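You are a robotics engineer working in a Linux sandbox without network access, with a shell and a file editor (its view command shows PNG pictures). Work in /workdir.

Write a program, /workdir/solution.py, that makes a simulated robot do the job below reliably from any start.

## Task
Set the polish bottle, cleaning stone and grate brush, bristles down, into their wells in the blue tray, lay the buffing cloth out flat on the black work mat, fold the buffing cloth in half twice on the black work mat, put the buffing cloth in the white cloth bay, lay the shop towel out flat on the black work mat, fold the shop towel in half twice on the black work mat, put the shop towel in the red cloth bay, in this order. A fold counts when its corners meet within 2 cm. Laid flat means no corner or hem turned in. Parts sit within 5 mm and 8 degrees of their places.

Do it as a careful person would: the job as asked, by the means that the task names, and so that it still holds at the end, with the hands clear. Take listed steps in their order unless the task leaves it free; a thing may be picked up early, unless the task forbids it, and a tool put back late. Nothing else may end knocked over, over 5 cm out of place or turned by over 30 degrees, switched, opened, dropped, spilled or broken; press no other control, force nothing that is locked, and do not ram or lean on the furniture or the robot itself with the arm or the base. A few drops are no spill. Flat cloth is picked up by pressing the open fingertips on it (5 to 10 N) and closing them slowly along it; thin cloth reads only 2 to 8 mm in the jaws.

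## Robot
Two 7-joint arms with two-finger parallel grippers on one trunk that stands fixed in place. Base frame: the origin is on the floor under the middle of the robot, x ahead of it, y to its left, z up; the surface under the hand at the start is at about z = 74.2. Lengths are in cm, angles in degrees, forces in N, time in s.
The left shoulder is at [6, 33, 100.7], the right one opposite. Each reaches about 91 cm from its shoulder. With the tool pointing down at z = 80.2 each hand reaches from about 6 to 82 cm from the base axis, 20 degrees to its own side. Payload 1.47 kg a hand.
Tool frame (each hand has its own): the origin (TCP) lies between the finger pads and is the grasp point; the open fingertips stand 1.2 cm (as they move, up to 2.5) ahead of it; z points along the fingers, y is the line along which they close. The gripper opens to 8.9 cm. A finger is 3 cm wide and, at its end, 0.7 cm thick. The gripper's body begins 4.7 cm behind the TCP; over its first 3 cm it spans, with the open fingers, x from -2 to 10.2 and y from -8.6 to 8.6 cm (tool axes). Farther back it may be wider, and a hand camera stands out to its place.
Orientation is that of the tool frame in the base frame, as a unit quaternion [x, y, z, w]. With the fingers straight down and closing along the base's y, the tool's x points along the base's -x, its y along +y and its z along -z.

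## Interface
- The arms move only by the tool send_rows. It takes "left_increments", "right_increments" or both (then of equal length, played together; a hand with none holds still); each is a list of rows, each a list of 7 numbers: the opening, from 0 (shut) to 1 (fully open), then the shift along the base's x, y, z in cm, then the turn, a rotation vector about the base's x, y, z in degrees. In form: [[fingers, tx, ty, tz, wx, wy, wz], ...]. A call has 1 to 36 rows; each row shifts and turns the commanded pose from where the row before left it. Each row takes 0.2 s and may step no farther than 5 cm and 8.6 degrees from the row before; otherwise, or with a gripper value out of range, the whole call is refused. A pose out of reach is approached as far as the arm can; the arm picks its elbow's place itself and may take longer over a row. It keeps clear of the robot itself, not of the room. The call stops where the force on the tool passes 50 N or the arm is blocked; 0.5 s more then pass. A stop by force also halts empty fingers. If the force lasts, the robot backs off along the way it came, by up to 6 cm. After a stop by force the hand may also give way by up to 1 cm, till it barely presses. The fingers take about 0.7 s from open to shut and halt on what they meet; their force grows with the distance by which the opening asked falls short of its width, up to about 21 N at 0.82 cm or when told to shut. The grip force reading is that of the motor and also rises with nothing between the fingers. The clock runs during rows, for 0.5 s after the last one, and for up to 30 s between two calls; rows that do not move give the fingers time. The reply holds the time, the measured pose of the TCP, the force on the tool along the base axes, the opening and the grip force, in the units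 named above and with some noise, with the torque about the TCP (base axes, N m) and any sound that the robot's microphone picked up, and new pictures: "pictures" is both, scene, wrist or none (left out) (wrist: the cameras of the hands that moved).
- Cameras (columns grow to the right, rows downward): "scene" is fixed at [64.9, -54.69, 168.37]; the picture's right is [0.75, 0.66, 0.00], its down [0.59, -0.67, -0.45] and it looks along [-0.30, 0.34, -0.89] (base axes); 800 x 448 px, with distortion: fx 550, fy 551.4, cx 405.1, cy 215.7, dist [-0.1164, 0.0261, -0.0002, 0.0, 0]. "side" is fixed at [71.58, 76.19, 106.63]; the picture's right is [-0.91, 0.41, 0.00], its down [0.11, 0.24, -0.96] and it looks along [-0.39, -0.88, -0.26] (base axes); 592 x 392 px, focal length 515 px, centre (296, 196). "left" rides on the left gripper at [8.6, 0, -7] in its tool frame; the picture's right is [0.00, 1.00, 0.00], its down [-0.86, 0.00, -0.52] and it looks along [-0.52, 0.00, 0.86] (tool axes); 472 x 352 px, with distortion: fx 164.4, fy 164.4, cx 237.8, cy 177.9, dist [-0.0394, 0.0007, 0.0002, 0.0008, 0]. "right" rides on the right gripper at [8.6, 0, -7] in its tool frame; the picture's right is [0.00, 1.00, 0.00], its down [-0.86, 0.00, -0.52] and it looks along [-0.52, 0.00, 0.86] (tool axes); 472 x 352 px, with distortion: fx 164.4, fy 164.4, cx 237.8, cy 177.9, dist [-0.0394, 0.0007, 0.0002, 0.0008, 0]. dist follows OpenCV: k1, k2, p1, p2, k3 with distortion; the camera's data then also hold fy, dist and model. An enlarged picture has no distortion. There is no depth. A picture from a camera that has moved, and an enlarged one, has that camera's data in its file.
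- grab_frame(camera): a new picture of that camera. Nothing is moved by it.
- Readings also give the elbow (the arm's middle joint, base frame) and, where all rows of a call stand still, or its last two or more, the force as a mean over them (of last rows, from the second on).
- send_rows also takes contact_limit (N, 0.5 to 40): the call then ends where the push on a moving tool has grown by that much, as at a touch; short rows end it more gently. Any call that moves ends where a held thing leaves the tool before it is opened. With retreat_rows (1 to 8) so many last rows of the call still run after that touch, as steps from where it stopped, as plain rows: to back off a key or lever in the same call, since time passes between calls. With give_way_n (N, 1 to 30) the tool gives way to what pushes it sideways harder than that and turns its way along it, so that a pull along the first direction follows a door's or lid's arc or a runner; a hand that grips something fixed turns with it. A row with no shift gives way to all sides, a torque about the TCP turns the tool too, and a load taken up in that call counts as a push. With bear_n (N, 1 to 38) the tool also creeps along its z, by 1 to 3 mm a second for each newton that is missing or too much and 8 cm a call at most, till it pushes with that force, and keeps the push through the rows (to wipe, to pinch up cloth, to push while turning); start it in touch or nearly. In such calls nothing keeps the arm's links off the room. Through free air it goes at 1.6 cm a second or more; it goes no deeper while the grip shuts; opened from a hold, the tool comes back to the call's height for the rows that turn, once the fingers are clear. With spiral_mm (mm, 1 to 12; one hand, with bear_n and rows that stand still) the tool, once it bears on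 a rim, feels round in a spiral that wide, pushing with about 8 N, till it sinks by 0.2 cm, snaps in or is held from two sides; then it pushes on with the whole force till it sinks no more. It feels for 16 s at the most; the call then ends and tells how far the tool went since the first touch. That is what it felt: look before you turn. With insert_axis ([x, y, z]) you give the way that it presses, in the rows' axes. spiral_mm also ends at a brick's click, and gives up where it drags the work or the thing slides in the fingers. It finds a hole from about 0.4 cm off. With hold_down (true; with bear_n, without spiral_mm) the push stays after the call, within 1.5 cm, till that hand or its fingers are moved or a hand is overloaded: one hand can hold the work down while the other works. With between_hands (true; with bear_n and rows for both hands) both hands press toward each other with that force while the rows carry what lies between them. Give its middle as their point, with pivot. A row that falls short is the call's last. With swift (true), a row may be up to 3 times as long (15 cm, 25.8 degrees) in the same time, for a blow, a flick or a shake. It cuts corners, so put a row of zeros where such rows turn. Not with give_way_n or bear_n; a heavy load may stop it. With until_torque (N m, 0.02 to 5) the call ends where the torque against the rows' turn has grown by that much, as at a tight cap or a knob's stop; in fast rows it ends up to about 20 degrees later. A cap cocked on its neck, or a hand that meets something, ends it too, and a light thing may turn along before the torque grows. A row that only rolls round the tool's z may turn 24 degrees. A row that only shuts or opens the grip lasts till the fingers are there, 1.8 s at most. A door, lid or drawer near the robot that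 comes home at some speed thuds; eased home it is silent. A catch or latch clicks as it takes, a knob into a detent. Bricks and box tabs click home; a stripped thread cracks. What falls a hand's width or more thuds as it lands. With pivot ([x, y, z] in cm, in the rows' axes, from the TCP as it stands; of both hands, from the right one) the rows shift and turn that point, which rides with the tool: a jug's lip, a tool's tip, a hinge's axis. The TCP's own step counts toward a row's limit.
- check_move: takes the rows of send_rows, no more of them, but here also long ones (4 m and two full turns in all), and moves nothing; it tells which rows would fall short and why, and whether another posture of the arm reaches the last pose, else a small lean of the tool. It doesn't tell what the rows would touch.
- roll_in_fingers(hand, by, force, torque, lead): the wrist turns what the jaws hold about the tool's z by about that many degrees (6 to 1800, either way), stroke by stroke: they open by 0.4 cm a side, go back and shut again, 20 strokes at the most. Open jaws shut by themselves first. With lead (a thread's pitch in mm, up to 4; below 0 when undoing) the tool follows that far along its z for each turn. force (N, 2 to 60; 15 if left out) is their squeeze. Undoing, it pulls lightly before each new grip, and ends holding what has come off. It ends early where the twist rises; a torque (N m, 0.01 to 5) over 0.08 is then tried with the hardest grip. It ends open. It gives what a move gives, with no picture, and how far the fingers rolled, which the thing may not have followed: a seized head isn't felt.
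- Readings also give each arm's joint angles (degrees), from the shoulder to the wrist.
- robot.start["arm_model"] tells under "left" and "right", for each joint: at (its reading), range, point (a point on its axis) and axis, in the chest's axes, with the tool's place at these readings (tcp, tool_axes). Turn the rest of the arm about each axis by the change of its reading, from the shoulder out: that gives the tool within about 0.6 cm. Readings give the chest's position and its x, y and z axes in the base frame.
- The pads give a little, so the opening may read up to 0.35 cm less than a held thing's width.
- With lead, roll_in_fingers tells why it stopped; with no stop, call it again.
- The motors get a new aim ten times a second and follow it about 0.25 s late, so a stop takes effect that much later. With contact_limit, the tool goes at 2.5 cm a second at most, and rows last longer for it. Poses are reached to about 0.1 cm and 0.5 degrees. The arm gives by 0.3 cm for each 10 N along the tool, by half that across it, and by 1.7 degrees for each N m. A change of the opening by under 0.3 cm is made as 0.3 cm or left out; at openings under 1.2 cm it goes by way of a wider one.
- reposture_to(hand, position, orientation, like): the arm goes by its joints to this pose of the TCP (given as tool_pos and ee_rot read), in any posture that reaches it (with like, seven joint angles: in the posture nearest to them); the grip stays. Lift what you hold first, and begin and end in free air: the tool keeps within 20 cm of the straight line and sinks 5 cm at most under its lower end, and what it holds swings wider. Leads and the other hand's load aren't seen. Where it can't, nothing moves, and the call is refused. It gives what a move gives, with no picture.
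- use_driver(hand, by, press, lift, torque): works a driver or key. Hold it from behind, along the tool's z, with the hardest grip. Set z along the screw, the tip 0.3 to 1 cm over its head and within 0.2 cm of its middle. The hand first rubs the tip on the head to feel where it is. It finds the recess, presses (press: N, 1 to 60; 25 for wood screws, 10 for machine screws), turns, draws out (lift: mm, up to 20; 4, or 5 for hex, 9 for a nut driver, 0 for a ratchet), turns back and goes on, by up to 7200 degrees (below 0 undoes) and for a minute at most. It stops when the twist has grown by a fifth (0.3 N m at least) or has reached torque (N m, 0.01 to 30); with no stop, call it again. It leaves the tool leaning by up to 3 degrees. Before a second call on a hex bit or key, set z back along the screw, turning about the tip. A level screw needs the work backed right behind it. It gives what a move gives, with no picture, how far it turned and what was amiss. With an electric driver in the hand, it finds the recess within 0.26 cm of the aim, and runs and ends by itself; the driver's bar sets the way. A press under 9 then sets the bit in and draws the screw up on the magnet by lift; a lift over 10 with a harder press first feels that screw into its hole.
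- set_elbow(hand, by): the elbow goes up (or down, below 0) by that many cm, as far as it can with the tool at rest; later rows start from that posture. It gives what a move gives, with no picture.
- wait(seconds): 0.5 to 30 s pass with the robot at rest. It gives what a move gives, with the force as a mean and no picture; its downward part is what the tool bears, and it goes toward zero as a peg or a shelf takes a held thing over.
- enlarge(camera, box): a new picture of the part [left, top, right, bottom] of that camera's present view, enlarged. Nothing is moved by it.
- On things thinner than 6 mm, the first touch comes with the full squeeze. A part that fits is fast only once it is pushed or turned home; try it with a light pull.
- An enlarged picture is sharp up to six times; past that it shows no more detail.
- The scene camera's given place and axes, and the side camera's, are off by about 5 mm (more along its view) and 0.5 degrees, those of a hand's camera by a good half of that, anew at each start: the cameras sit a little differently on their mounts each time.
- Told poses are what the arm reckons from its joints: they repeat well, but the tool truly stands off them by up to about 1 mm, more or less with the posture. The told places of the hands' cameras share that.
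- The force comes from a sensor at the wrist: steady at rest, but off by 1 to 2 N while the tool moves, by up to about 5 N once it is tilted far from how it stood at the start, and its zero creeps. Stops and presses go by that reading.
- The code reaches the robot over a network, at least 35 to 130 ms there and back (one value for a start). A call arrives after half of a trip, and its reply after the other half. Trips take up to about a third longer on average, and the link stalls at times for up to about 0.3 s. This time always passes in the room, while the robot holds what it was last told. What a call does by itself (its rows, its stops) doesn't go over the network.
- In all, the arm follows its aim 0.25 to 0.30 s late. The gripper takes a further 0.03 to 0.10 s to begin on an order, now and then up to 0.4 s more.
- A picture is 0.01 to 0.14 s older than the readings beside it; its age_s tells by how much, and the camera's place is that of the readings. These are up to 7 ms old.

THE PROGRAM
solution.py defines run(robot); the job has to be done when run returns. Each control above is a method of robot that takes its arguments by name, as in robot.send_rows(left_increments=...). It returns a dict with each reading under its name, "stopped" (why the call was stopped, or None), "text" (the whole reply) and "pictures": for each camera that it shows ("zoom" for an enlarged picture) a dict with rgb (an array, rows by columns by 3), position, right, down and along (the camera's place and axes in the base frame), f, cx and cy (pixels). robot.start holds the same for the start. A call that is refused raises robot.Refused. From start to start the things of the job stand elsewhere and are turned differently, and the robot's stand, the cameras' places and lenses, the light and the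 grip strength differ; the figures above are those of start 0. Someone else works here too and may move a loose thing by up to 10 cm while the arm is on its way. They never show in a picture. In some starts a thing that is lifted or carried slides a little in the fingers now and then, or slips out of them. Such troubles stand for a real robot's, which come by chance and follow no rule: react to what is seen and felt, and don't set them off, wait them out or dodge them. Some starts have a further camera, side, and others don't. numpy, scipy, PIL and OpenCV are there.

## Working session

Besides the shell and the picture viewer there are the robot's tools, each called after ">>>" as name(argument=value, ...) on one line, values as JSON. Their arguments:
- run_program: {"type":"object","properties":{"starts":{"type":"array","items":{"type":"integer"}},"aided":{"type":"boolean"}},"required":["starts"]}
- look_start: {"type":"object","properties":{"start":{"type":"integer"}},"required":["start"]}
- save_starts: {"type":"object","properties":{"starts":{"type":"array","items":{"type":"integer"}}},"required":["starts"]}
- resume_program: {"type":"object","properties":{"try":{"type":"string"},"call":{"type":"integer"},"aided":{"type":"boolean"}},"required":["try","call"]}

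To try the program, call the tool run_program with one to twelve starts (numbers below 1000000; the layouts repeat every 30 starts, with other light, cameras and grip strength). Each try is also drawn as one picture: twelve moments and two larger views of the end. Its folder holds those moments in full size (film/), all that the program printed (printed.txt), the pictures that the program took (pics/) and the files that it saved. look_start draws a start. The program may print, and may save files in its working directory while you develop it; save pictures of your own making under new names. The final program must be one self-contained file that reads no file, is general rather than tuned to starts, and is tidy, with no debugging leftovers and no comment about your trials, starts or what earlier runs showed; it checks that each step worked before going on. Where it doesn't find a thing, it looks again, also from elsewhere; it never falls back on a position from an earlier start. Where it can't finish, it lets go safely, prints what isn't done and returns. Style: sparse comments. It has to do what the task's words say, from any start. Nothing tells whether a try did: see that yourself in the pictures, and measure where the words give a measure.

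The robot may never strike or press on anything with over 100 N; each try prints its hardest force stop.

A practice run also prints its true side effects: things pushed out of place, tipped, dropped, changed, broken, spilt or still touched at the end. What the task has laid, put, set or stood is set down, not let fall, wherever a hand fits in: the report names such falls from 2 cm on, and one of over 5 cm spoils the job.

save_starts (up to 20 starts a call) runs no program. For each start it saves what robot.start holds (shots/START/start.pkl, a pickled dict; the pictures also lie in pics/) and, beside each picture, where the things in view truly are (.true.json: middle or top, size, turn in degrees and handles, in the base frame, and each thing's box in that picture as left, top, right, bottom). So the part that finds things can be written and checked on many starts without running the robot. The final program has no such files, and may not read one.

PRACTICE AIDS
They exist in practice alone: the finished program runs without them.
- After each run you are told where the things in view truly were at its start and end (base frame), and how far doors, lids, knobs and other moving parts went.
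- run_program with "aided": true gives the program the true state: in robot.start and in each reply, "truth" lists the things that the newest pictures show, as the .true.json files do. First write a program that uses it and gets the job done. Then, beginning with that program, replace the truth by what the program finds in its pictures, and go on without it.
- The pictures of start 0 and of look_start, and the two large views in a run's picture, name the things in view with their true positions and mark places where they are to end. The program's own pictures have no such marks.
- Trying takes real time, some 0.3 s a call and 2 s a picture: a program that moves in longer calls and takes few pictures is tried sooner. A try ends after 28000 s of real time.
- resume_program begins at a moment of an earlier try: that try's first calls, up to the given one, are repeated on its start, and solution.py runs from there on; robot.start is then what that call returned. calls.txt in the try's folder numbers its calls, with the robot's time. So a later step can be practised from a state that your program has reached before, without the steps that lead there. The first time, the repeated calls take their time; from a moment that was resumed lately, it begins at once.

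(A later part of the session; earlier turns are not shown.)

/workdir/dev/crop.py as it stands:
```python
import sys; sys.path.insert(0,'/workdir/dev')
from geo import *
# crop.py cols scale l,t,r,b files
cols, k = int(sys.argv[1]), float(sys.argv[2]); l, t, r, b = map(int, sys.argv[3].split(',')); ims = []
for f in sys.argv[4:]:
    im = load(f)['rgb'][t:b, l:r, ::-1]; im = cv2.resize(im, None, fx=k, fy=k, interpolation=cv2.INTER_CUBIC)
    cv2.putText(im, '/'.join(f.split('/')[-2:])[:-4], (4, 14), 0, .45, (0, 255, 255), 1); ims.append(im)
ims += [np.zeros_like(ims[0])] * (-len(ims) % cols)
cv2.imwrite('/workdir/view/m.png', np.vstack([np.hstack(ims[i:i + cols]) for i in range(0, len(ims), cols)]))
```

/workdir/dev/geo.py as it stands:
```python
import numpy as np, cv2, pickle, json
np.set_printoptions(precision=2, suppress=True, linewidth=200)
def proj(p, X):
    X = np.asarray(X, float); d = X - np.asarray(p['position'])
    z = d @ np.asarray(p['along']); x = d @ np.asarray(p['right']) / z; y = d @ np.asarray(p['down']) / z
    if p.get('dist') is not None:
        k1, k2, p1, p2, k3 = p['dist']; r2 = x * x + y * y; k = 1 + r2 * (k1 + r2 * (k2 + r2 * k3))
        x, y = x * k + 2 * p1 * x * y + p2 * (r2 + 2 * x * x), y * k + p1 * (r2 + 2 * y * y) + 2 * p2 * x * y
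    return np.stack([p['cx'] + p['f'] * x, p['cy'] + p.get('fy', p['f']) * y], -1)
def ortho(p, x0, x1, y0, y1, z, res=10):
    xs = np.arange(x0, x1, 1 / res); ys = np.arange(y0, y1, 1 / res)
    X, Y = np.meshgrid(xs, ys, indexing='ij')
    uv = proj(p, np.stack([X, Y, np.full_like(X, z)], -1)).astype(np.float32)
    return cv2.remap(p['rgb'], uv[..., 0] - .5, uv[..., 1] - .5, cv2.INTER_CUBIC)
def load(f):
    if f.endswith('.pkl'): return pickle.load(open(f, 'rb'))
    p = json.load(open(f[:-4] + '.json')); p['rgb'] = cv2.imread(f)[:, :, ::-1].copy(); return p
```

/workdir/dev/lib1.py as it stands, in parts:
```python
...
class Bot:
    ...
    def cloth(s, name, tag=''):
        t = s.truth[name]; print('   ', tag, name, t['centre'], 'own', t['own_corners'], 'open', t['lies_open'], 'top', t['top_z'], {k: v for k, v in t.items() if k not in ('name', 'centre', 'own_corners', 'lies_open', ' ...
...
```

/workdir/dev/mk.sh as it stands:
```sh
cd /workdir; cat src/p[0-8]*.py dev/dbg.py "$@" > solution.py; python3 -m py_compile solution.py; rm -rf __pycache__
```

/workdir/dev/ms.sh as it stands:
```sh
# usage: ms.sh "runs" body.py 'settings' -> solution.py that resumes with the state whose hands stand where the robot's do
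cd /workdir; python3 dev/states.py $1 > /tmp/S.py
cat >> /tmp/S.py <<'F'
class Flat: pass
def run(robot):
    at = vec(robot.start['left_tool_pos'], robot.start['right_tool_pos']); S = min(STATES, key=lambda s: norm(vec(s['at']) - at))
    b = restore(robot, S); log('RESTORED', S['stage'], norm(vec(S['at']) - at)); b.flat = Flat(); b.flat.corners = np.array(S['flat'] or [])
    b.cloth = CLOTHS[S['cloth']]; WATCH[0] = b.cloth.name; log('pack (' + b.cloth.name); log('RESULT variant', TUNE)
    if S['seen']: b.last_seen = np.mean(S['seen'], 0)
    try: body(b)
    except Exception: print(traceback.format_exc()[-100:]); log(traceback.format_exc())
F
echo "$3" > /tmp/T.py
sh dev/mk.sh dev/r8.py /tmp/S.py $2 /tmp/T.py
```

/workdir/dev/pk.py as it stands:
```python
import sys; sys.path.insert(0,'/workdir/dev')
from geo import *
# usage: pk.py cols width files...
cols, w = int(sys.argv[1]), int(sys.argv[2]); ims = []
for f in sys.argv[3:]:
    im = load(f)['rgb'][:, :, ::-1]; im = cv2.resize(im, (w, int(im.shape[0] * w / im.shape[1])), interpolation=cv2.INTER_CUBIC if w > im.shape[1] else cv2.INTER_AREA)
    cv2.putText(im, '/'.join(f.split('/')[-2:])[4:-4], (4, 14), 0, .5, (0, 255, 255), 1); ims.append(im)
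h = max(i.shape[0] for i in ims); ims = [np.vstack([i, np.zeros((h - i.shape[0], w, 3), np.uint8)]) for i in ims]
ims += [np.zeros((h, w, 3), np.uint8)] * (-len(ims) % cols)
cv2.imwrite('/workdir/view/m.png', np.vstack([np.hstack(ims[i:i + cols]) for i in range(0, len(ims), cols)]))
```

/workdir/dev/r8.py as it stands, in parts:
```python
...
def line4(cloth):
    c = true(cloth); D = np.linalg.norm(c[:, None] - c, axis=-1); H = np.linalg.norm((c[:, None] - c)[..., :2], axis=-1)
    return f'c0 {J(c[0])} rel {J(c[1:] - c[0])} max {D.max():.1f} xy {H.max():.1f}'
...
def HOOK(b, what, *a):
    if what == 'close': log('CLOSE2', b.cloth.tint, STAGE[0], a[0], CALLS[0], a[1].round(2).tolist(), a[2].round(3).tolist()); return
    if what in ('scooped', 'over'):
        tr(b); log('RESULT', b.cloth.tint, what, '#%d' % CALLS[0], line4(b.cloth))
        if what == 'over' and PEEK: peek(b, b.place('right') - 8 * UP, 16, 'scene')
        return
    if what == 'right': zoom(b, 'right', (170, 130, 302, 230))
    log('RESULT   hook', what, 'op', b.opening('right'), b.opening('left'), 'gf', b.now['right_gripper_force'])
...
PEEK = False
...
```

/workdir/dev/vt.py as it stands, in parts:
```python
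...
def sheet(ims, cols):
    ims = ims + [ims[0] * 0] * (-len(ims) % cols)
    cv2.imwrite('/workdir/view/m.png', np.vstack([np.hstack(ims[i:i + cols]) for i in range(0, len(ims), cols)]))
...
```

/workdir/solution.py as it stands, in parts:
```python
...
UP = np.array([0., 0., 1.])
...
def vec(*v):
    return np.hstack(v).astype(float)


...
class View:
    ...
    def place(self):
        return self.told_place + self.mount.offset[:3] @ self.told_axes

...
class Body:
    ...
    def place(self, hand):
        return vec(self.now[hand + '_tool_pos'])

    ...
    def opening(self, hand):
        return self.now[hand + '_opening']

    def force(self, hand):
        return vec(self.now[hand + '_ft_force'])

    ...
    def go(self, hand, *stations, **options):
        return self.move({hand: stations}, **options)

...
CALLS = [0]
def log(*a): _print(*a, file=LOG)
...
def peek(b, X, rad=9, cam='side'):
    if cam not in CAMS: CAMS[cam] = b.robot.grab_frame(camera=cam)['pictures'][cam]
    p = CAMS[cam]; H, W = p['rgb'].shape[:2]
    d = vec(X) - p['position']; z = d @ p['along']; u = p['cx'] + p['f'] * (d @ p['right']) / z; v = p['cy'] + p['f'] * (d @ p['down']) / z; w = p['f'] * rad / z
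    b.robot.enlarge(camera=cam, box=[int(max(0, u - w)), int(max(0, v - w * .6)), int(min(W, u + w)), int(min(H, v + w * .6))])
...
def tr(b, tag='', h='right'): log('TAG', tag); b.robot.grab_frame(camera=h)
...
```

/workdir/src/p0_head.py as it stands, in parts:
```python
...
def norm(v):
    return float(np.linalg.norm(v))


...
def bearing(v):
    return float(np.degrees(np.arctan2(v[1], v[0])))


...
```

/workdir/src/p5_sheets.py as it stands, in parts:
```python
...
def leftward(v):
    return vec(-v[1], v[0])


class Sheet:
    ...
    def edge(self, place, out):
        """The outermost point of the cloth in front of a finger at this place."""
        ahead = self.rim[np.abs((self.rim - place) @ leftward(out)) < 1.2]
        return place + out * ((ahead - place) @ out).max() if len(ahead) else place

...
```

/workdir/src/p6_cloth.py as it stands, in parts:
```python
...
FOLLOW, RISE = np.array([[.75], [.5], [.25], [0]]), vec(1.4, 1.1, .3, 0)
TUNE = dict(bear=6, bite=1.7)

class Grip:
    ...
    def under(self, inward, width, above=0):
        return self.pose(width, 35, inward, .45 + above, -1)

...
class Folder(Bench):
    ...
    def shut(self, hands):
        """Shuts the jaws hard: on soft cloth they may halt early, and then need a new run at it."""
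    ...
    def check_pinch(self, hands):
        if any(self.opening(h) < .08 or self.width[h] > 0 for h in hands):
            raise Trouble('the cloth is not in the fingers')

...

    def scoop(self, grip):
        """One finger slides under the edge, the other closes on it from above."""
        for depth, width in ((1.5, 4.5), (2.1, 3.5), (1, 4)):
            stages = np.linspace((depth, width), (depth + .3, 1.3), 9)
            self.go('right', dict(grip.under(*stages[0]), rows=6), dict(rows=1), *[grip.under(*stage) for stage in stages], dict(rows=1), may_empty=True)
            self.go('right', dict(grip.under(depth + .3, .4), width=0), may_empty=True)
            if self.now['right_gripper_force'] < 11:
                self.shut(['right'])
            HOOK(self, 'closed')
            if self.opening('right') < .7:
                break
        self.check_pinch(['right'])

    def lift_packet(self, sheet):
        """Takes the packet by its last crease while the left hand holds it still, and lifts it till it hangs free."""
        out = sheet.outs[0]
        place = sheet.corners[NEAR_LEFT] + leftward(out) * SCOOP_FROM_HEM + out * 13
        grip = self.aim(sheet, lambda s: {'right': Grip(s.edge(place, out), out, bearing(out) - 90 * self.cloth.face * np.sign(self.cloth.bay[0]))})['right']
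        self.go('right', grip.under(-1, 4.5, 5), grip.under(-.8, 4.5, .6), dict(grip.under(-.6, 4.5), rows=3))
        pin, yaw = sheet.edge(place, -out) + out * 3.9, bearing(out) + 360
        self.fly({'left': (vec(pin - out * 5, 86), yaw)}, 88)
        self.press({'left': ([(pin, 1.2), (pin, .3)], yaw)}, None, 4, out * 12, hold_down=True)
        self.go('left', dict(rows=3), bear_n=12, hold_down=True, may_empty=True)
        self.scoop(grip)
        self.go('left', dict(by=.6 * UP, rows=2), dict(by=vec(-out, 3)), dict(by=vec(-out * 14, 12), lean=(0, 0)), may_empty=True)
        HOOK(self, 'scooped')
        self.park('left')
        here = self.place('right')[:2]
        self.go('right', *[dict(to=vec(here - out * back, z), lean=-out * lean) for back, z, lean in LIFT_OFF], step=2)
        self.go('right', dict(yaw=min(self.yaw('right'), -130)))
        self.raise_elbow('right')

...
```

View /workdir/view/m.png

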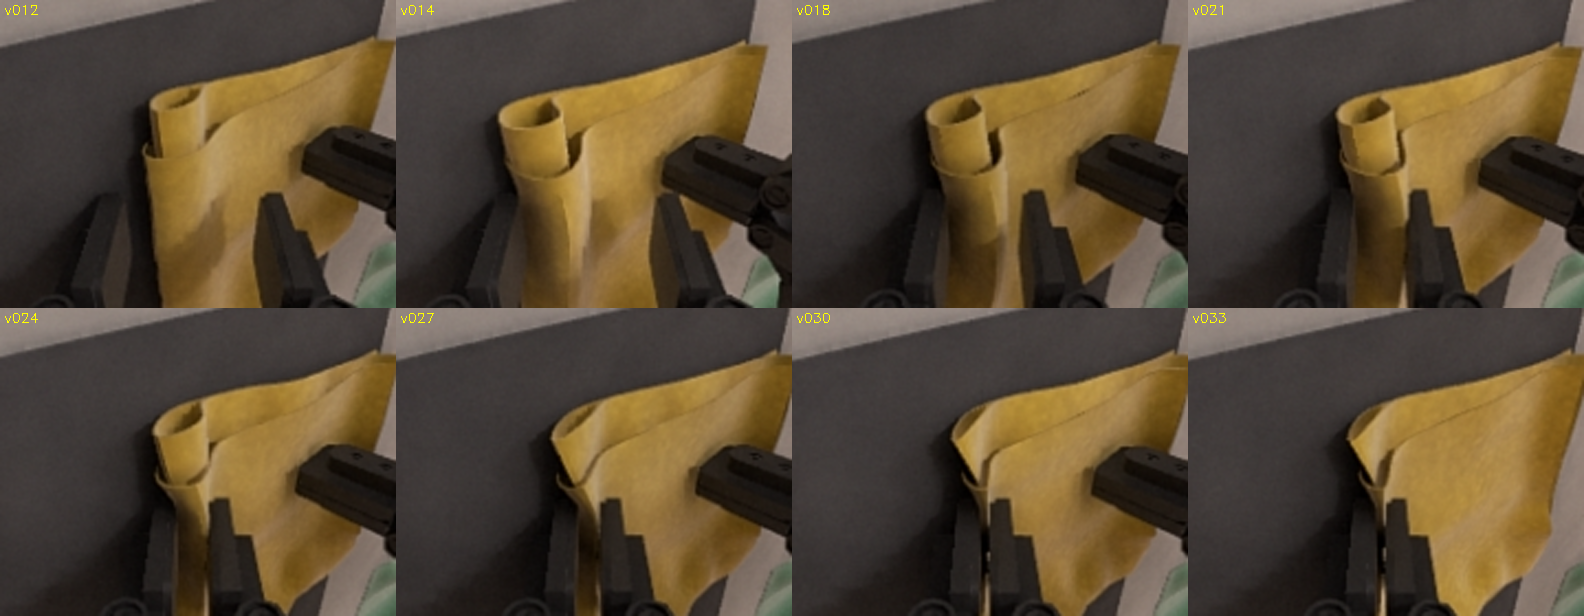

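```bash
cd /workdir; python3 - <<'E'
import re
p='src/p6_cloth.py'; s=open(p).read()
old=s[s.index("    def scoop(self, grip):"):s.index("    def lift_packet")]
new='''    def scoop(self, grip):
        """One finger raises the crease; the jaws close loosely on it and draw back, so that both halves are taut, before they shut."""
        for depth, width in ((TUNE['in'], 4.5), (2.1, 3.5), (1, 4)):
            stages = [*np.linspace((depth, width), (depth + TUNE['on'], TUNE['loose']), 9), (TUNE['back'], TUNE['loose'])]
            self.go('right', dict(grip.under(*stages[0]), rows=6), dict(rows=1), *[grip.under(*stage) for stage in stages[1:-1]], dict(rows=1), may_empty=True)
            HOOK(self, 'loose')
            self.go('right', dict(grip.under(*stages[-1], TUNE['up']), rows=5), dict(rows=1), may_empty=True)
            HOOK(self, 'drawn')
            self.go('right', dict(grip.under(TUNE['back'], .4, TUNE['up']), width=0), may_empty=True)
            if self.now['right_gripper_force'] < 11:
                self.shut(['right'])
            HOOK(self, 'closed')
            if self.opening('right') < .7:
                break
        self.check_pinch(['right'])

'''
s=s.replace(old,new)
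s=s.replace("TUNE = dict(bear=6, bite=1.7)","TUNE = {'bear': 6, 'bite': 2.6, 'in': 1.5, 'on': 0, 'loose': 1.3, 'back': .3, 'up': 0}")
s=s.replace("self.go('left', dict(by=.6 * UP, rows=2), dict(by=vec(-out, 3)), dict(by=vec(-out * 14, 12), lean=(0, 0)), may_empty=True)",
"self.go('left', dict(by=.6 * UP, rows=2), dict(by=vec(-out, 1.2)), dict(by=vec(-out * 5, 1.5), rows=2), dict(by=vec(-out * 9, 12), lean=(0, 0)), may_empty=True)")
open(p,'w').write(s)
p='dev/r8.py'; s=open(p).read()
s=s.replace("    if what == 'right': zoom","    if what in ('loose', 'drawn', 'closed') and PEEK:\n        tr(b); log('RESULT', b.cloth.tint, what, '#%d' % CALLS[0], line4(b.cloth), b.force('right'))\n    if what in ('loose', 'drawn'): return\n    if what == 'right': zoom")
s=s.replace("if what == 'over' and PEEK: peek(b, b.place('right') - 8 * UP, 16, 'scene')","if what == 'over' and PEEK: peek(b, b.place('right') - 7 * UP, 11, 'scene')")
open(p,'w').write(s)
E
cat dev/a1.py; cat dev/states.py; sh dev/ms.sh "099_start18" dev/a1.py "PEEK=True"; tail -3 solution.py | cut -c1-200
```

```text
def body(b):
    sheet = b.inspect(); STEP(b, 'fold2', sheet); b.park('left')
    b.put_away(sheet); sheet = b.inspect(); STEP(b, 'bay', sheet)
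    c = true(b.cloth)[:, :2].mean(0); b.close_ups({'right': (c, np.array([[0., 0], [0, 0]]))}); peek(b, vec(sheet.centre, 75), 12, 'scene')
import re, sys, glob, ast
out = []
for d in sys.argv[1:]:
    for f in sorted(glob.glob(f'/workdir/runs/{d}*/log.txt')):
        at = {}; cloth = 0; flat = None; last = None; stage = ''
        for line in open(f):
            if line.startswith('   #'):
                for h, v in re.findall(r' ([lr]) \[([^]]*)\] F', line): at[h] = [float(x) for x in v.split()]
            if line.startswith(' -> inspect'): last = ast.literal_eval(re.search(r'corners (\[\[.*?\]\])', line).group(1))
            w = line.split()
            if line.startswith('RESULT') and w[1] in ('green', 'yellow'):
                cloth = int(w[1] == 'green'); stage = w[2]
                if stage == 'flat': flat = last
            if line.startswith('STATE') and len(at) == 2:
                S = ast.literal_eval(line.split(' ', 2)[2]); S.update(at=at['l'] + at['r'], cloth=cloth, flat=S.get('flat') or flat, stage=stage, seen=last); out.append(S)
print('STATES =', out)
    b.put_away(sheet); sheet = b.inspect(); STEP(b, 'bay', sheet)
    c = true(b.cloth)[:, :2].mean(0); b.close_ups({'right': (c, np.array([[0., 0], [0, 0]]))}); peek(b, vec(sheet.centre, 75), 12, 'scene')
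PEEK=True
```

>>> resume_program(try="099_start18", call=176, aided=true)

```text
start 18: the program ran to its end; ended at 369 s after 42 calls; force stops 0; side effects: none; picture: runs/105_start18/film.png
truly, at the start (base frame, cm): polish bottle middle [60.8, -11.6, 80.1], turned -29.0 degrees; cleaning stone middle [53.4, 3.0, 76.3], turned 70.0 degrees; grate brush middle [44.5, -7.0, 76.1], turned 7.0 degrees; buffing cloth middle [42.0, 32.6, 74.6], its own corners [[31.5, 46.2, 74.1], [33.3, 19.6, 74.1], [51.9, 19.1, 74.1], [51.5, 45.3, 74.1]], 62% lying open; black work mat top [50.6, -1.1, 74.2], turned -90.0 degrees; white cloth bay top [41.6, -35.3, 74.3], turned -90.0 degrees; shop towel middle [68.8, 37.0, 74.9], its own corners [[59.8, 49.4, 74.1], [57.8, 23.4, 74.2], [79.8, 25.5, 74.1], [78.1, 51.2, 74.1]], 60% lying open; red cloth bay top [59.6, -35.3, 74.3], turned -90.0 degrees; care kit tray middle [50.6, -32.1, 75.5], turned -90.0 degrees
truly, at the end (base frame, cm): polish bottle middle [37.9, -22.5, 80.3], turned -24.0 degrees; cleaning stone middle [46.5, -22.5, 76.5], turned 90.0 degrees; grate brush middle [60.1, -22.6, 76.3], turned -91.0 degrees; buffing cloth middle [39.8, -35.2, 74.9], its own corners [[35.2, -26.5, 74.7], [36.1, -27.7, 74.5], [34.3, -27.5, 74.5], [34.4, -27.5, 74.5]], 26% lying open; black work mat top [50.6, -1.1, 74.2], turned -90.0 degrees; white cloth bay top [41.6, -35.3, 74.3], turned -90.0 degrees; shop towel middle [68.8, 37.0, 74.9], its own corners [[59.8, 49.4, 74.1], [57.8, 23.4, 74.2], [79.8, 25.5, 74.1], [78.1, 51.2, 74.1]], 60% lying open; red cloth bay top [59.6, -35.3, 74.3], turned -90.0 degrees; care kit tray middle [50.6, -32.1, 75.5], turned -90.0 degrees
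```

```bash
cd /workdir; grep 'RESULT\|PRINT' runs/105_start18/log.txt | cut -c1-200; python3 dev/tb.py 099 yellow fold2,scooped,over,bay | grep '^18'; cd runs/105_start18; grep -B2 'yellow loose\|yellow drawn\|yellow closed\|yellow scooped' log.txt | grep look; grep zoom log.txt
```

```text
RESULT variant {'bear': 6, 'bite': 2.6, 'in': 1.5, 'on': 0, 'loose': 1.3, 'back': 0.3, 'up': 0}
RESULT yellow fold2 #3 c0 [35.8,15.1,74.3] rel [[0.2,-0.4,1.3],[0.0,0.2,1.1],[0.4,-0.3,0.2]] max 1.4 xy 0.6
RESULT   seen area 183 sides [14.9 13.7 14.  13.5] gaps [0.5 0.7 1.2 0.4] corners [[34.4,1.8],[49.3,1.0],[49.9,14.7],[35.9,15.2]]
RESULT yellow loose #17 c0 [35.8,15.1,74.3] rel [[0.5,-0.5,1.4],[0.0,0.0,1.1],[0.4,-0.3,0.2]] max 1.6 xy 0.7 [0.3 0.3 0.3]
RESULT yellow drawn #19 c0 [35.8,15.1,74.3] rel [[0.3,-1.3,1.3],[0.0,0.1,1.0],[0.4,-0.3,0.2]] max 1.9 xy 1.4 [-0.1  0.5  0.2]
RESULT yellow closed #24 c0 [35.8,15.1,74.3] rel [[0.3,-1.5,1.4],[0.0,0.0,1.1],[0.4,-0.3,0.2]] max 2.1 xy 1.5 [0.2 2.9 2.6]
RESULT   hook closed op 0.28 0.0 gf 24.9
RESULT yellow scooped #26 c0 [35.7,15.0,74.3] rel [[0.1,-1.7,1.5],[0.1,-0.1,1.1],[0.5,-0.3,0.3]] max 2.3 xy 1.7
RESULT yellow over #32 c0 [38.8,-28.2,89.2] rel [[2.5,-0.1,1.7],[2.1,-0.2,-0.3],[1.3,-0.6,-0.6]] max 3.0 xy 2.5
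RESULT yellow bay #38 c0 [35.2,-26.5,74.7] rel [[0.9,-1.2,-0.2],[-0.9,-1.0,-0.2],[-0.8,-1.0,-0.2]] max 1.8 xy 1.8
RESULT   seen area 194 sides [14.1 14.3 15.  14.9] gaps [0.9 0.6 1.  1.1] corners [[31.1,-40.8],[45.0,-43.5],[48.8,-29.7],[34.1,-26.2]]
18 fol(-2,-4,13|0,2,11|-4,-3)1.4 sco(0,-6,12|-1,5,10|-4,-1)1.3 ove(-19,29,25|-19,24,2|-12,9)4.3 bay(-25,-19,10|-25,2,8|-15,2)3.3
   #17 look right
   #19 look right
   #24 look right
   #26 look right
   #34 zoom scene
   #41 zoom right
   #42 zoom scene
```

```bash
cd /workdir/runs/105_start18; python3 ../../dev/crop.py 4 2.2 150,110,330,250 v017.pkl v019.pkl v024.pkl v026.pkl; cp ../../view/m.png /tmp/a.png; python3 ../../dev/pk.py 3 528 v034.pkl v041.pkl v042.pkl; cd /workdir; python3 -c "
import cv2,numpy as np
a=cv2.imread('/tmp/a.png');b=cv2.imread('view/m.png');cv2.imwrite('view/m.png',np.vstack([a,b[:,:a.shape[1]]]))"; grep -A14 '^lift_packet' runs/105_start18/log.txt | grep send | cut -c1-200
```

```text
   #9 t320.8 send  r [39.72  2.71 85.99] F[0.3, 0.4, 0.2] op 0.0 gf 23.0 ey -24 j7 48 J[60, 12, -13, 122, 4] 
   #11 t324.1 send  r [39.44  1.53 77.91] F[0.2, 0.3, 0.0] op 4.51 gf 0.1 ey -24 j7 -35 J[43, 16, -1, 136, 87] 
   #12 t327.3 send  l [40.58 15.83 86.  ] F[-0.3, 0.1, -0.2] op 0.0 gf 22.4 ey 30 j7 108 J[-7, -8, 33, 143, 6] 
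   #13 t329.3 send  l [40.25 11.46 77.52] F[-0.3, 0.1, 0.0] op 0.0 gf 22.9 ey 31 j7 100 J[-4, 9, 33, 147, 16] 
   #14 t330.3 send {'bear_n': 3, 'hold_down': True} l [40.21 11.36 77.35] F[-0.2, 0.3, 0.0] op 0.0 gf 22.6 ey 31 j7 100 J[-4, 10, 32, 147, 16] 
   #15 t331.4 send {'bear_n': 12, 'hold_down': True} l [40.39 11.22 77.07] F[-4.8, 2.6, 15.2] op 0.0 gf 22.8 ey 31 j7 101 J[-3, 10, 32, 146, 14] 
   #16 t335.2 send  r [39.68  2.1  77.07] F[0.3, 0.3, 0.3] op 1.29 gf 0.2 ey -23 j7 -37 J[43, 18, 0, 134, 90] 
```

View /workdir/view/m.png

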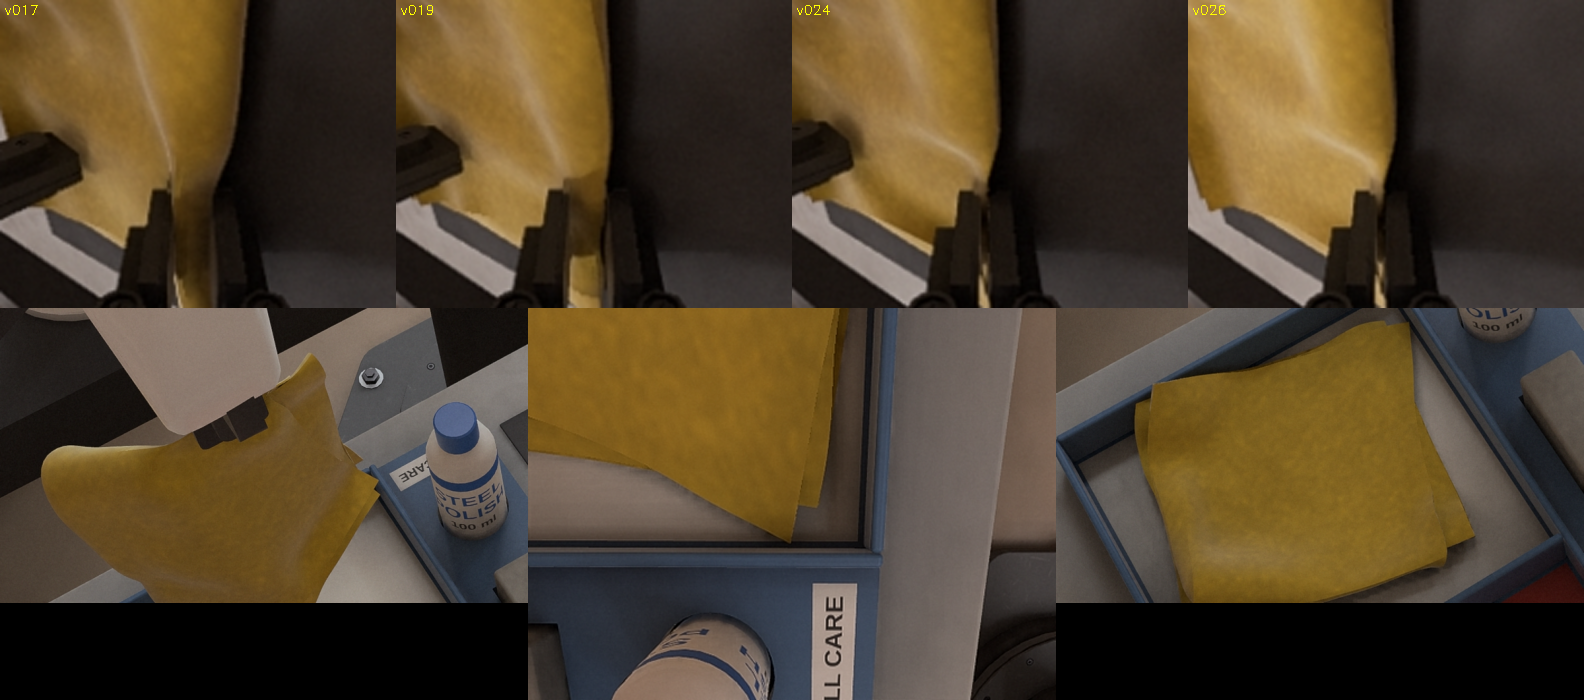

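```bash
cd /workdir; python3 - <<'E'
p='src/p6_cloth.py'; s=open(p).read()
s=s.replace("pin, yaw = sheet.edge(place, -out) + out * 3.9, bearing(out) + 360","pin, yaw = sheet.edge(place - leftward(out) * TUNE['aside'], -out) + out * TUNE['at'], bearing(out) + 360")
s=s.replace("'back': .3, 'up': 0}","'back': .3, 'up': 0, 'aside': 0, 'at': 3.9}")
open(p,'w').write(s)
E
sh dev/ms.sh "099_start18" dev/a1.py "PEEK=True; TUNE.update(aside=2.3, at=3.3, back=.6, loose=1.6)"
```

```text
(no output)
```

>>> resume_program(try="099_start18", call=176, aided=true)

```text
start 18: the program ran to its end; ended at 381 s after 52 calls; force stops 0; side effects: none; picture: runs/106_start18/film.png
truly, at the start (base frame, cm): polish bottle middle [60.8, -11.6, 80.1], turned -29.0 degrees; cleaning stone middle [53.4, 3.0, 76.3], turned 70.0 degrees; grate brush middle [44.5, -7.0, 76.1], turned 7.0 degrees; buffing cloth middle [42.0, 32.6, 74.6], its own corners [[31.5, 46.2, 74.1], [33.3, 19.6, 74.1], [51.9, 19.1, 74.1], [51.5, 45.3, 74.1]], 62% lying open; black work mat top [50.6, -1.1, 74.2], turned -90.0 degrees; white cloth bay top [41.6, -35.3, 74.3], turned -90.0 degrees; shop towel middle [68.8, 37.0, 74.9], its own corners [[59.8, 49.4, 74.1], [57.8, 23.4, 74.2], [79.8, 25.5, 74.1], [78.1, 51.2, 74.1]], 60% lying open; red cloth bay top [59.6, -35.3, 74.3], turned -90.0 degrees; care kit tray middle [50.6, -32.1, 75.5], turned -90.0 degrees
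truly, at the end (base frame, cm): polish bottle middle [37.9, -22.5, 80.3], turned -24.0 degrees; cleaning stone middle [46.5, -22.6, 76.5], turned 90.0 degrees; grate brush middle [60.1, -22.6, 76.3], turned -91.0 degrees; buffing cloth middle [40.7, -35.0, 75.1], its own corners [[36.4, -26.4, 76.0], [35.6, -30.5, 74.5], [34.3, -28.5, 74.5], [34.6, -27.5, 74.5]], 26% lying open; black work mat top [50.6, -1.1, 74.2], turned -90.0 degrees; white cloth bay top [41.6, -35.3, 74.3], turned -90.0 degrees; shop towel middle [68.8, 37.0, 74.9], its own corners [[59.8, 49.4, 74.1], [57.8, 23.4, 74.2], [79.8, 25.5, 74.1], [78.1, 51.2, 74.1]], 60% lying open; red cloth bay top [59.6, -35.3, 74.3], turned -90.0 degrees; care kit tray middle [50.6, -32.1, 75.5], turned -90.0 degrees
```

```bash
cd /workdir; grep 'RESULT\|PRINT' runs/106_start18/log.txt | grep -v 'seen\|fold2' | cut -c1-150
```

```text
RESULT variant {'bear': 6, 'bite': 2.6, 'in': 1.5, 'on': 0, 'loose': 1.6, 'back': 0.6, 'up': 0, 'aside': 2.3, 'at': 3.3}
RESULT yellow loose #18 c0 [35.8,15.1,74.3] rel [[0.4,-0.4,1.1],[0.0,0.1,1.0],[0.4,-0.4,0.1]] max 1.2 xy 0.6 [0.1 0.2 0.5]
RESULT yellow drawn #20 c0 [35.8,15.1,74.3] rel [[0.4,-0.4,1.1],[0.0,0.1,1.0],[0.4,-0.4,0.1]] max 1.2 xy 0.6 [0.4 0.5 0.2]
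RESULT yellow closed #22 c0 [35.8,15.1,74.3] rel [[0.5,-0.7,1.3],[0.0,0.1,1.0],[0.4,-0.4,0.1]] max 1.6 xy 0.9 [-0.1  4.4  0.8]
RESULT   hook closed op 1.08 0.0 gf 25.9
RESULT yellow loose #24 c0 [35.8,15.1,74.3] rel [[0.5,-0.5,1.1],[0.0,0.1,1.1],[0.4,-0.4,0.1]] max 1.3 xy 0.8 [0.6 0.  0.6]
RESULT yellow drawn #26 c0 [35.8,15.1,74.3] rel [[0.5,-0.5,1.1],[0.0,0.1,1.0],[0.4,-0.4,0.1]] max 1.3 xy 0.8 [0.3 0.6 0.2]
RESULT yellow closed #28 c0 [35.8,15.1,74.3] rel [[0.6,-0.8,1.3],[0.0,0.1,1.1],[0.4,-0.4,0.1]] max 1.6 xy 1.1 [0.2 4.2 0.7]
RESULT   hook closed op 1.05 0.0 gf 26.6
RESULT yellow loose #30 c0 [35.8,15.1,74.3] rel [[0.6,-0.6,1.1],[0.0,0.1,1.0],[0.4,-0.4,0.1]] max 1.4 xy 0.9 [-0.1  0.2  0.3]
RESULT yellow drawn #32 c0 [35.8,15.1,74.3] rel [[0.6,-0.6,1.1],[0.0,0.1,1.0],[0.4,-0.4,0.1]] max 1.4 xy 0.9 [0.1 0.3 0.4]
RESULT yellow closed #34 c0 [35.8,15.1,74.3] rel [[0.6,-0.8,1.3],[0.0,0.1,1.0],[0.4,-0.4,0.1]] max 1.6 xy 1.1 [-0.2  2.9  2.1]
RESULT   hook closed op 1.05 0.0 gf 26.2
RESULT yellow scooped #36 c0 [35.8,15.1,74.3] rel [[0.0,-1.4,1.4],[0.0,0.0,1.2],[0.4,-0.3,0.3]] max 2.0 xy 1.4
RESULT yellow over #42 c0 [37.5,-29.5,89.6] rel [[6.1,-2.1,0.8],[5.8,0.3,-0.5],[4.3,0.6,-0.7]] max 6.5 xy 6.5
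RESULT yellow bay #48 c0 [36.4,-26.4,76.0] rel [[-0.8,-4.1,-1.5],[-2.1,-2.1,-1.5],[-1.8,-1.1,-1.5]] max 4.4 xy 4.2
```

```bash
cd /workdir; python3 - <<'E'
p='src/p6_cloth.py'; s=open(p).read()
old=s[s.index("    def scoop(self, grip):"):s.index("    def lift_packet")]
new='''    def scoop(self, grip):
        """One finger raises the crease; the jaws close loosely on it and draw back, so that both halves are taut, before they shut."""
        way = np.array(TUNE['way'])
        for again in range(3):
            stages = [stage for a, b in zip(way, way[1:]) for stage in np.linspace(a, b, int(norm(b - a) / .35) + 2)[1:]]
            self.go('right', dict(grip.under(*way[0]), rows=6), dict(rows=1), *[grip.under(*stage) for stage in stages], dict(rows=1), may_empty=True)
            HOOK(self, 'drawn')
            self.go('right', dict(grip.under(way[-1][0], .4, way[-1][2]), width=0), may_empty=True)
            if self.now['right_gripper_force'] < 11:
                self.shut(['right'])
            HOOK(self, 'closed')
            if self.opening('right') < .7:
                break
            way[-1] -= (.3, .15, 0)
        self.check_pinch(['right'])

'''
s=s.replace(old,new)
s=s.replace("'in': 1.5, 'on': 0, 'loose': 1.3, 'back': .3, 'up': 0, ","'way': ((1.5, 4.5, 0), (1.5, 1.3, 0), (.3, 1.3, 0)), ")
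open(p,'w').write(s)
E
sh dev/ms.sh "099_start18" dev/a1.py "PEEK=True; TUNE.update(aside=1.5, at=3.3, way=((1.5,4.5,0),(1.5,2.4,0),(.7,1.7,.4),(.3,1.25,.6)))"
```

```text
(no output)
```

>>> resume_program(try="099_start18", call=176, aided=true)

```text
start 18: the program ran to its end; ended at 367 s after 40 calls; force stops 0; side effects: none; picture: runs/107_start18/film.png
truly, at the start (base frame, cm): polish bottle middle [60.8, -11.6, 80.1], turned -29.0 degrees; cleaning stone middle [53.4, 3.0, 76.3], turned 70.0 degrees; grate brush middle [44.5, -7.0, 76.1], turned 7.0 degrees; buffing cloth middle [42.0, 32.6, 74.6], its own corners [[31.5, 46.2, 74.1], [33.3, 19.6, 74.1], [51.9, 19.1, 74.1], [51.5, 45.3, 74.1]], 62% lying open; black work mat top [50.6, -1.1, 74.2], turned -90.0 degrees; white cloth bay top [41.6, -35.3, 74.3], turned -90.0 degrees; shop towel middle [68.8, 37.0, 74.9], its own corners [[59.8, 49.4, 74.1], [57.8, 23.4, 74.2], [79.8, 25.5, 74.1], [78.1, 51.2, 74.1]], 60% lying open; red cloth bay top [59.6, -35.3, 74.3], turned -90.0 degrees; care kit tray middle [50.6, -32.1, 75.5], turned -90.0 degrees
truly, at the end (base frame, cm): polish bottle middle [37.9, -22.5, 80.3], turned -24.0 degrees; cleaning stone middle [46.6, -22.6, 76.5], turned 90.0 degrees; grate brush middle [60.1, -22.6, 76.3], turned -91.0 degrees; buffing cloth middle [39.8, -35.5, 74.9], its own corners [[34.7, -26.8, 74.5], [34.2, -29.2, 74.5], [33.8, -28.3, 74.5], [34.1, -27.6, 74.5]], 27% lying open; black work mat top [50.6, -1.1, 74.2], turned -90.0 degrees; white cloth bay top [41.6, -35.3, 74.3], turned -90.0 degrees; shop towel middle [68.8, 37.0, 74.9], its own corners [[59.8, 49.4, 74.1], [57.8, 23.4, 74.2], [79.8, 25.5, 74.1],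 [78.1, 51.2, 74.1]], 60% lying open; red cloth bay top [59.6, -35.3, 74.3], turned -90.0 degrees; care kit tray middle [50.6, -32.1, 75.5], turned -90.0 degrees
```

```bash
cd /workdir; grep 'RESULT\|PRINT' runs/107_start18/log.txt | grep -v 'seen\|fold2' | cut -c1-150; sh dev/ms.sh "099_start18" dev/a1.py "PEEK=True; TUNE.update(aside=1.5, at=3.3, way=((1.5,4.5,0),(1.5,1.25,0),(.5,1.25,0)))"
```

```text
RESULT variant {'bear': 6, 'bite': 2.6, 'way': ((1.5, 4.5, 0), (1.5, 2.4, 0), (0.7, 1.7, 0.4), (0.3, 1.25, 0.6)), 'aside': 1.5, 'at': 3.3}
RESULT yellow drawn #17 c0 [35.8,15.1,74.3] rel [[0.3,-0.7,1.2],[0.1,0.0,1.0],[0.4,-0.3,0.1]] max 1.4 xy 0.8 [0.4 0.4 0.2]
RESULT yellow closed #22 c0 [35.8,15.1,74.3] rel [[0.4,-0.6,1.2],[0.1,-0.1,1.0],[0.4,-0.4,0.1]] max 1.4 xy 0.7 [0.3 1.7 1.2]
RESULT   hook closed op 0.24 0.0 gf 26.2
RESULT yellow scooped #24 c0 [35.8,15.1,74.3] rel [[0.2,-0.7,1.4],[0.1,-0.1,1.2],[0.4,-0.3,0.3]] max 1.6 xy 0.7
RESULT yellow over #30 c0 [39.8,-28.7,88.5] rel [[2.5,-0.7,0.7],[2.1,0.1,0.1],[1.2,-0.2,-0.1]] max 2.7 xy 2.6
RESULT yellow bay #36 c0 [34.7,-26.8,74.5] rel [[-0.5,-2.4,0.0],[-0.9,-1.5,0.0],[-0.6,-0.8,0.0]] max 2.5 xy 2.5
```

>>> resume_program(try="099_start18", call=176, aided=true)

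```text
start 18: the program ran to its end; ended at 376 s after 45 calls; force stops 0; side effects: none; picture: runs/108_start18/film.png
truly, at the start (base frame, cm): polish bottle middle [60.8, -11.6, 80.1], turned -29.0 degrees; cleaning stone middle [53.4, 3.0, 76.3], turned 70.0 degrees; grate brush middle [44.5, -7.0, 76.1], turned 7.0 degrees; buffing cloth middle [42.0, 32.6, 74.6], its own corners [[31.5, 46.2, 74.1], [33.3, 19.6, 74.1], [51.9, 19.1, 74.1], [51.5, 45.3, 74.1]], 62% lying open; black work mat top [50.6, -1.1, 74.2], turned -90.0 degrees; white cloth bay top [41.6, -35.3, 74.3], turned -90.0 degrees; shop towel middle [68.8, 37.0, 74.9], its own corners [[59.8, 49.4, 74.1], [57.8, 23.4, 74.2], [79.8, 25.5, 74.1], [78.1, 51.2, 74.1]], 60% lying open; red cloth bay top [59.6, -35.3, 74.3], turned -90.0 degrees; care kit tray middle [50.6, -32.1, 75.5], turned -90.0 degrees
truly, at the end (base frame, cm): polish bottle middle [37.9, -22.5, 80.3], turned -24.0 degrees; cleaning stone middle [46.6, -22.6, 76.5], turned 90.0 degrees; grate brush middle [60.1, -22.6, 76.3], turned -91.0 degrees; buffing cloth middle [39.8, -35.4, 75.2], its own corners [[34.5, -26.7, 74.5], [35.3, -33.2, 74.4], [33.4, -29.3, 74.5], [33.7, -28.2, 74.5]], 26% lying open; black work mat top [50.6, -1.1, 74.2], turned -90.0 degrees; white cloth bay top [41.6, -35.3, 74.3], turned -90.0 degrees; shop towel middle [68.8, 37.0, 74.9], its own corners [[59.8, 49.4, 74.1], [57.8, 23.4, 74.2], [79.8, 25.5, 74.1], [78.1, 51.2, 74.1]], 60% lying open; red cloth bay top [59.6, -35.3, 74.3], turned -90.0 degrees; care kit tray middle [50.6, -32.1, 75.5], turned -90.0 degrees
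```

```bash
cd /workdir; grep 'RESULT\|PRINT' runs/108_start18/log.txt | grep -v 'seen\|fold2' | cut -c1-150
```

```text
RESULT variant {'bear': 6, 'bite': 2.6, 'way': ((1.5, 4.5, 0), (1.5, 1.25, 0), (0.5, 1.25, 0)), 'aside': 1.5, 'at': 3.3}
RESULT yellow drawn #18 c0 [35.8,15.1,74.3] rel [[0.5,-1.0,1.3],[0.3,-0.2,1.1],[0.4,-0.3,0.1]] max 1.7 xy 1.1 [0.2 4.8 0.2]
RESULT yellow closed #20 c0 [35.8,15.1,74.3] rel [[0.6,-1.4,1.4],[0.5,-0.5,1.3],[0.5,-0.4,0.1]] max 2.1 xy 1.5 [0.8 9.5 0. ]
RESULT   hook closed op 0.91 0.0 gf 27.6
RESULT yellow drawn #22 c0 [35.8,15.1,74.3] rel [[0.8,-1.0,1.5],[0.6,-0.3,1.3],[0.5,-0.3,0.2]] max 2.0 xy 1.3 [0.3 0.8 1.9]
RESULT yellow closed #27 c0 [35.8,15.1,74.3] rel [[0.8,-1.0,1.5],[0.6,-0.3,1.3],[0.5,-0.3,0.2]] max 2.0 xy 1.3 [0.2 1.5 2.9]
RESULT   hook closed op 0.28 0.0 gf 21.6
RESULT yellow scooped #29 c0 [35.8,15.1,74.3] rel [[0.5,-1.1,1.3],[0.4,-0.1,1.0],[0.4,-0.3,0.1]] max 1.8 xy 1.2
RESULT yellow over #35 c0 [39.1,-28.6,88.9] rel [[9.0,-4.0,2.1],[5.5,-1.0,-0.4],[3.0,0.2,-0.5]] max 10.1 xy 9.8
RESULT yellow bay #41 c0 [34.5,-26.7,74.5] rel [[0.8,-6.5,-0.1],[-1.1,-2.6,0.0],[-0.8,-1.5,0.0]] max 6.5 xy 6.5
```

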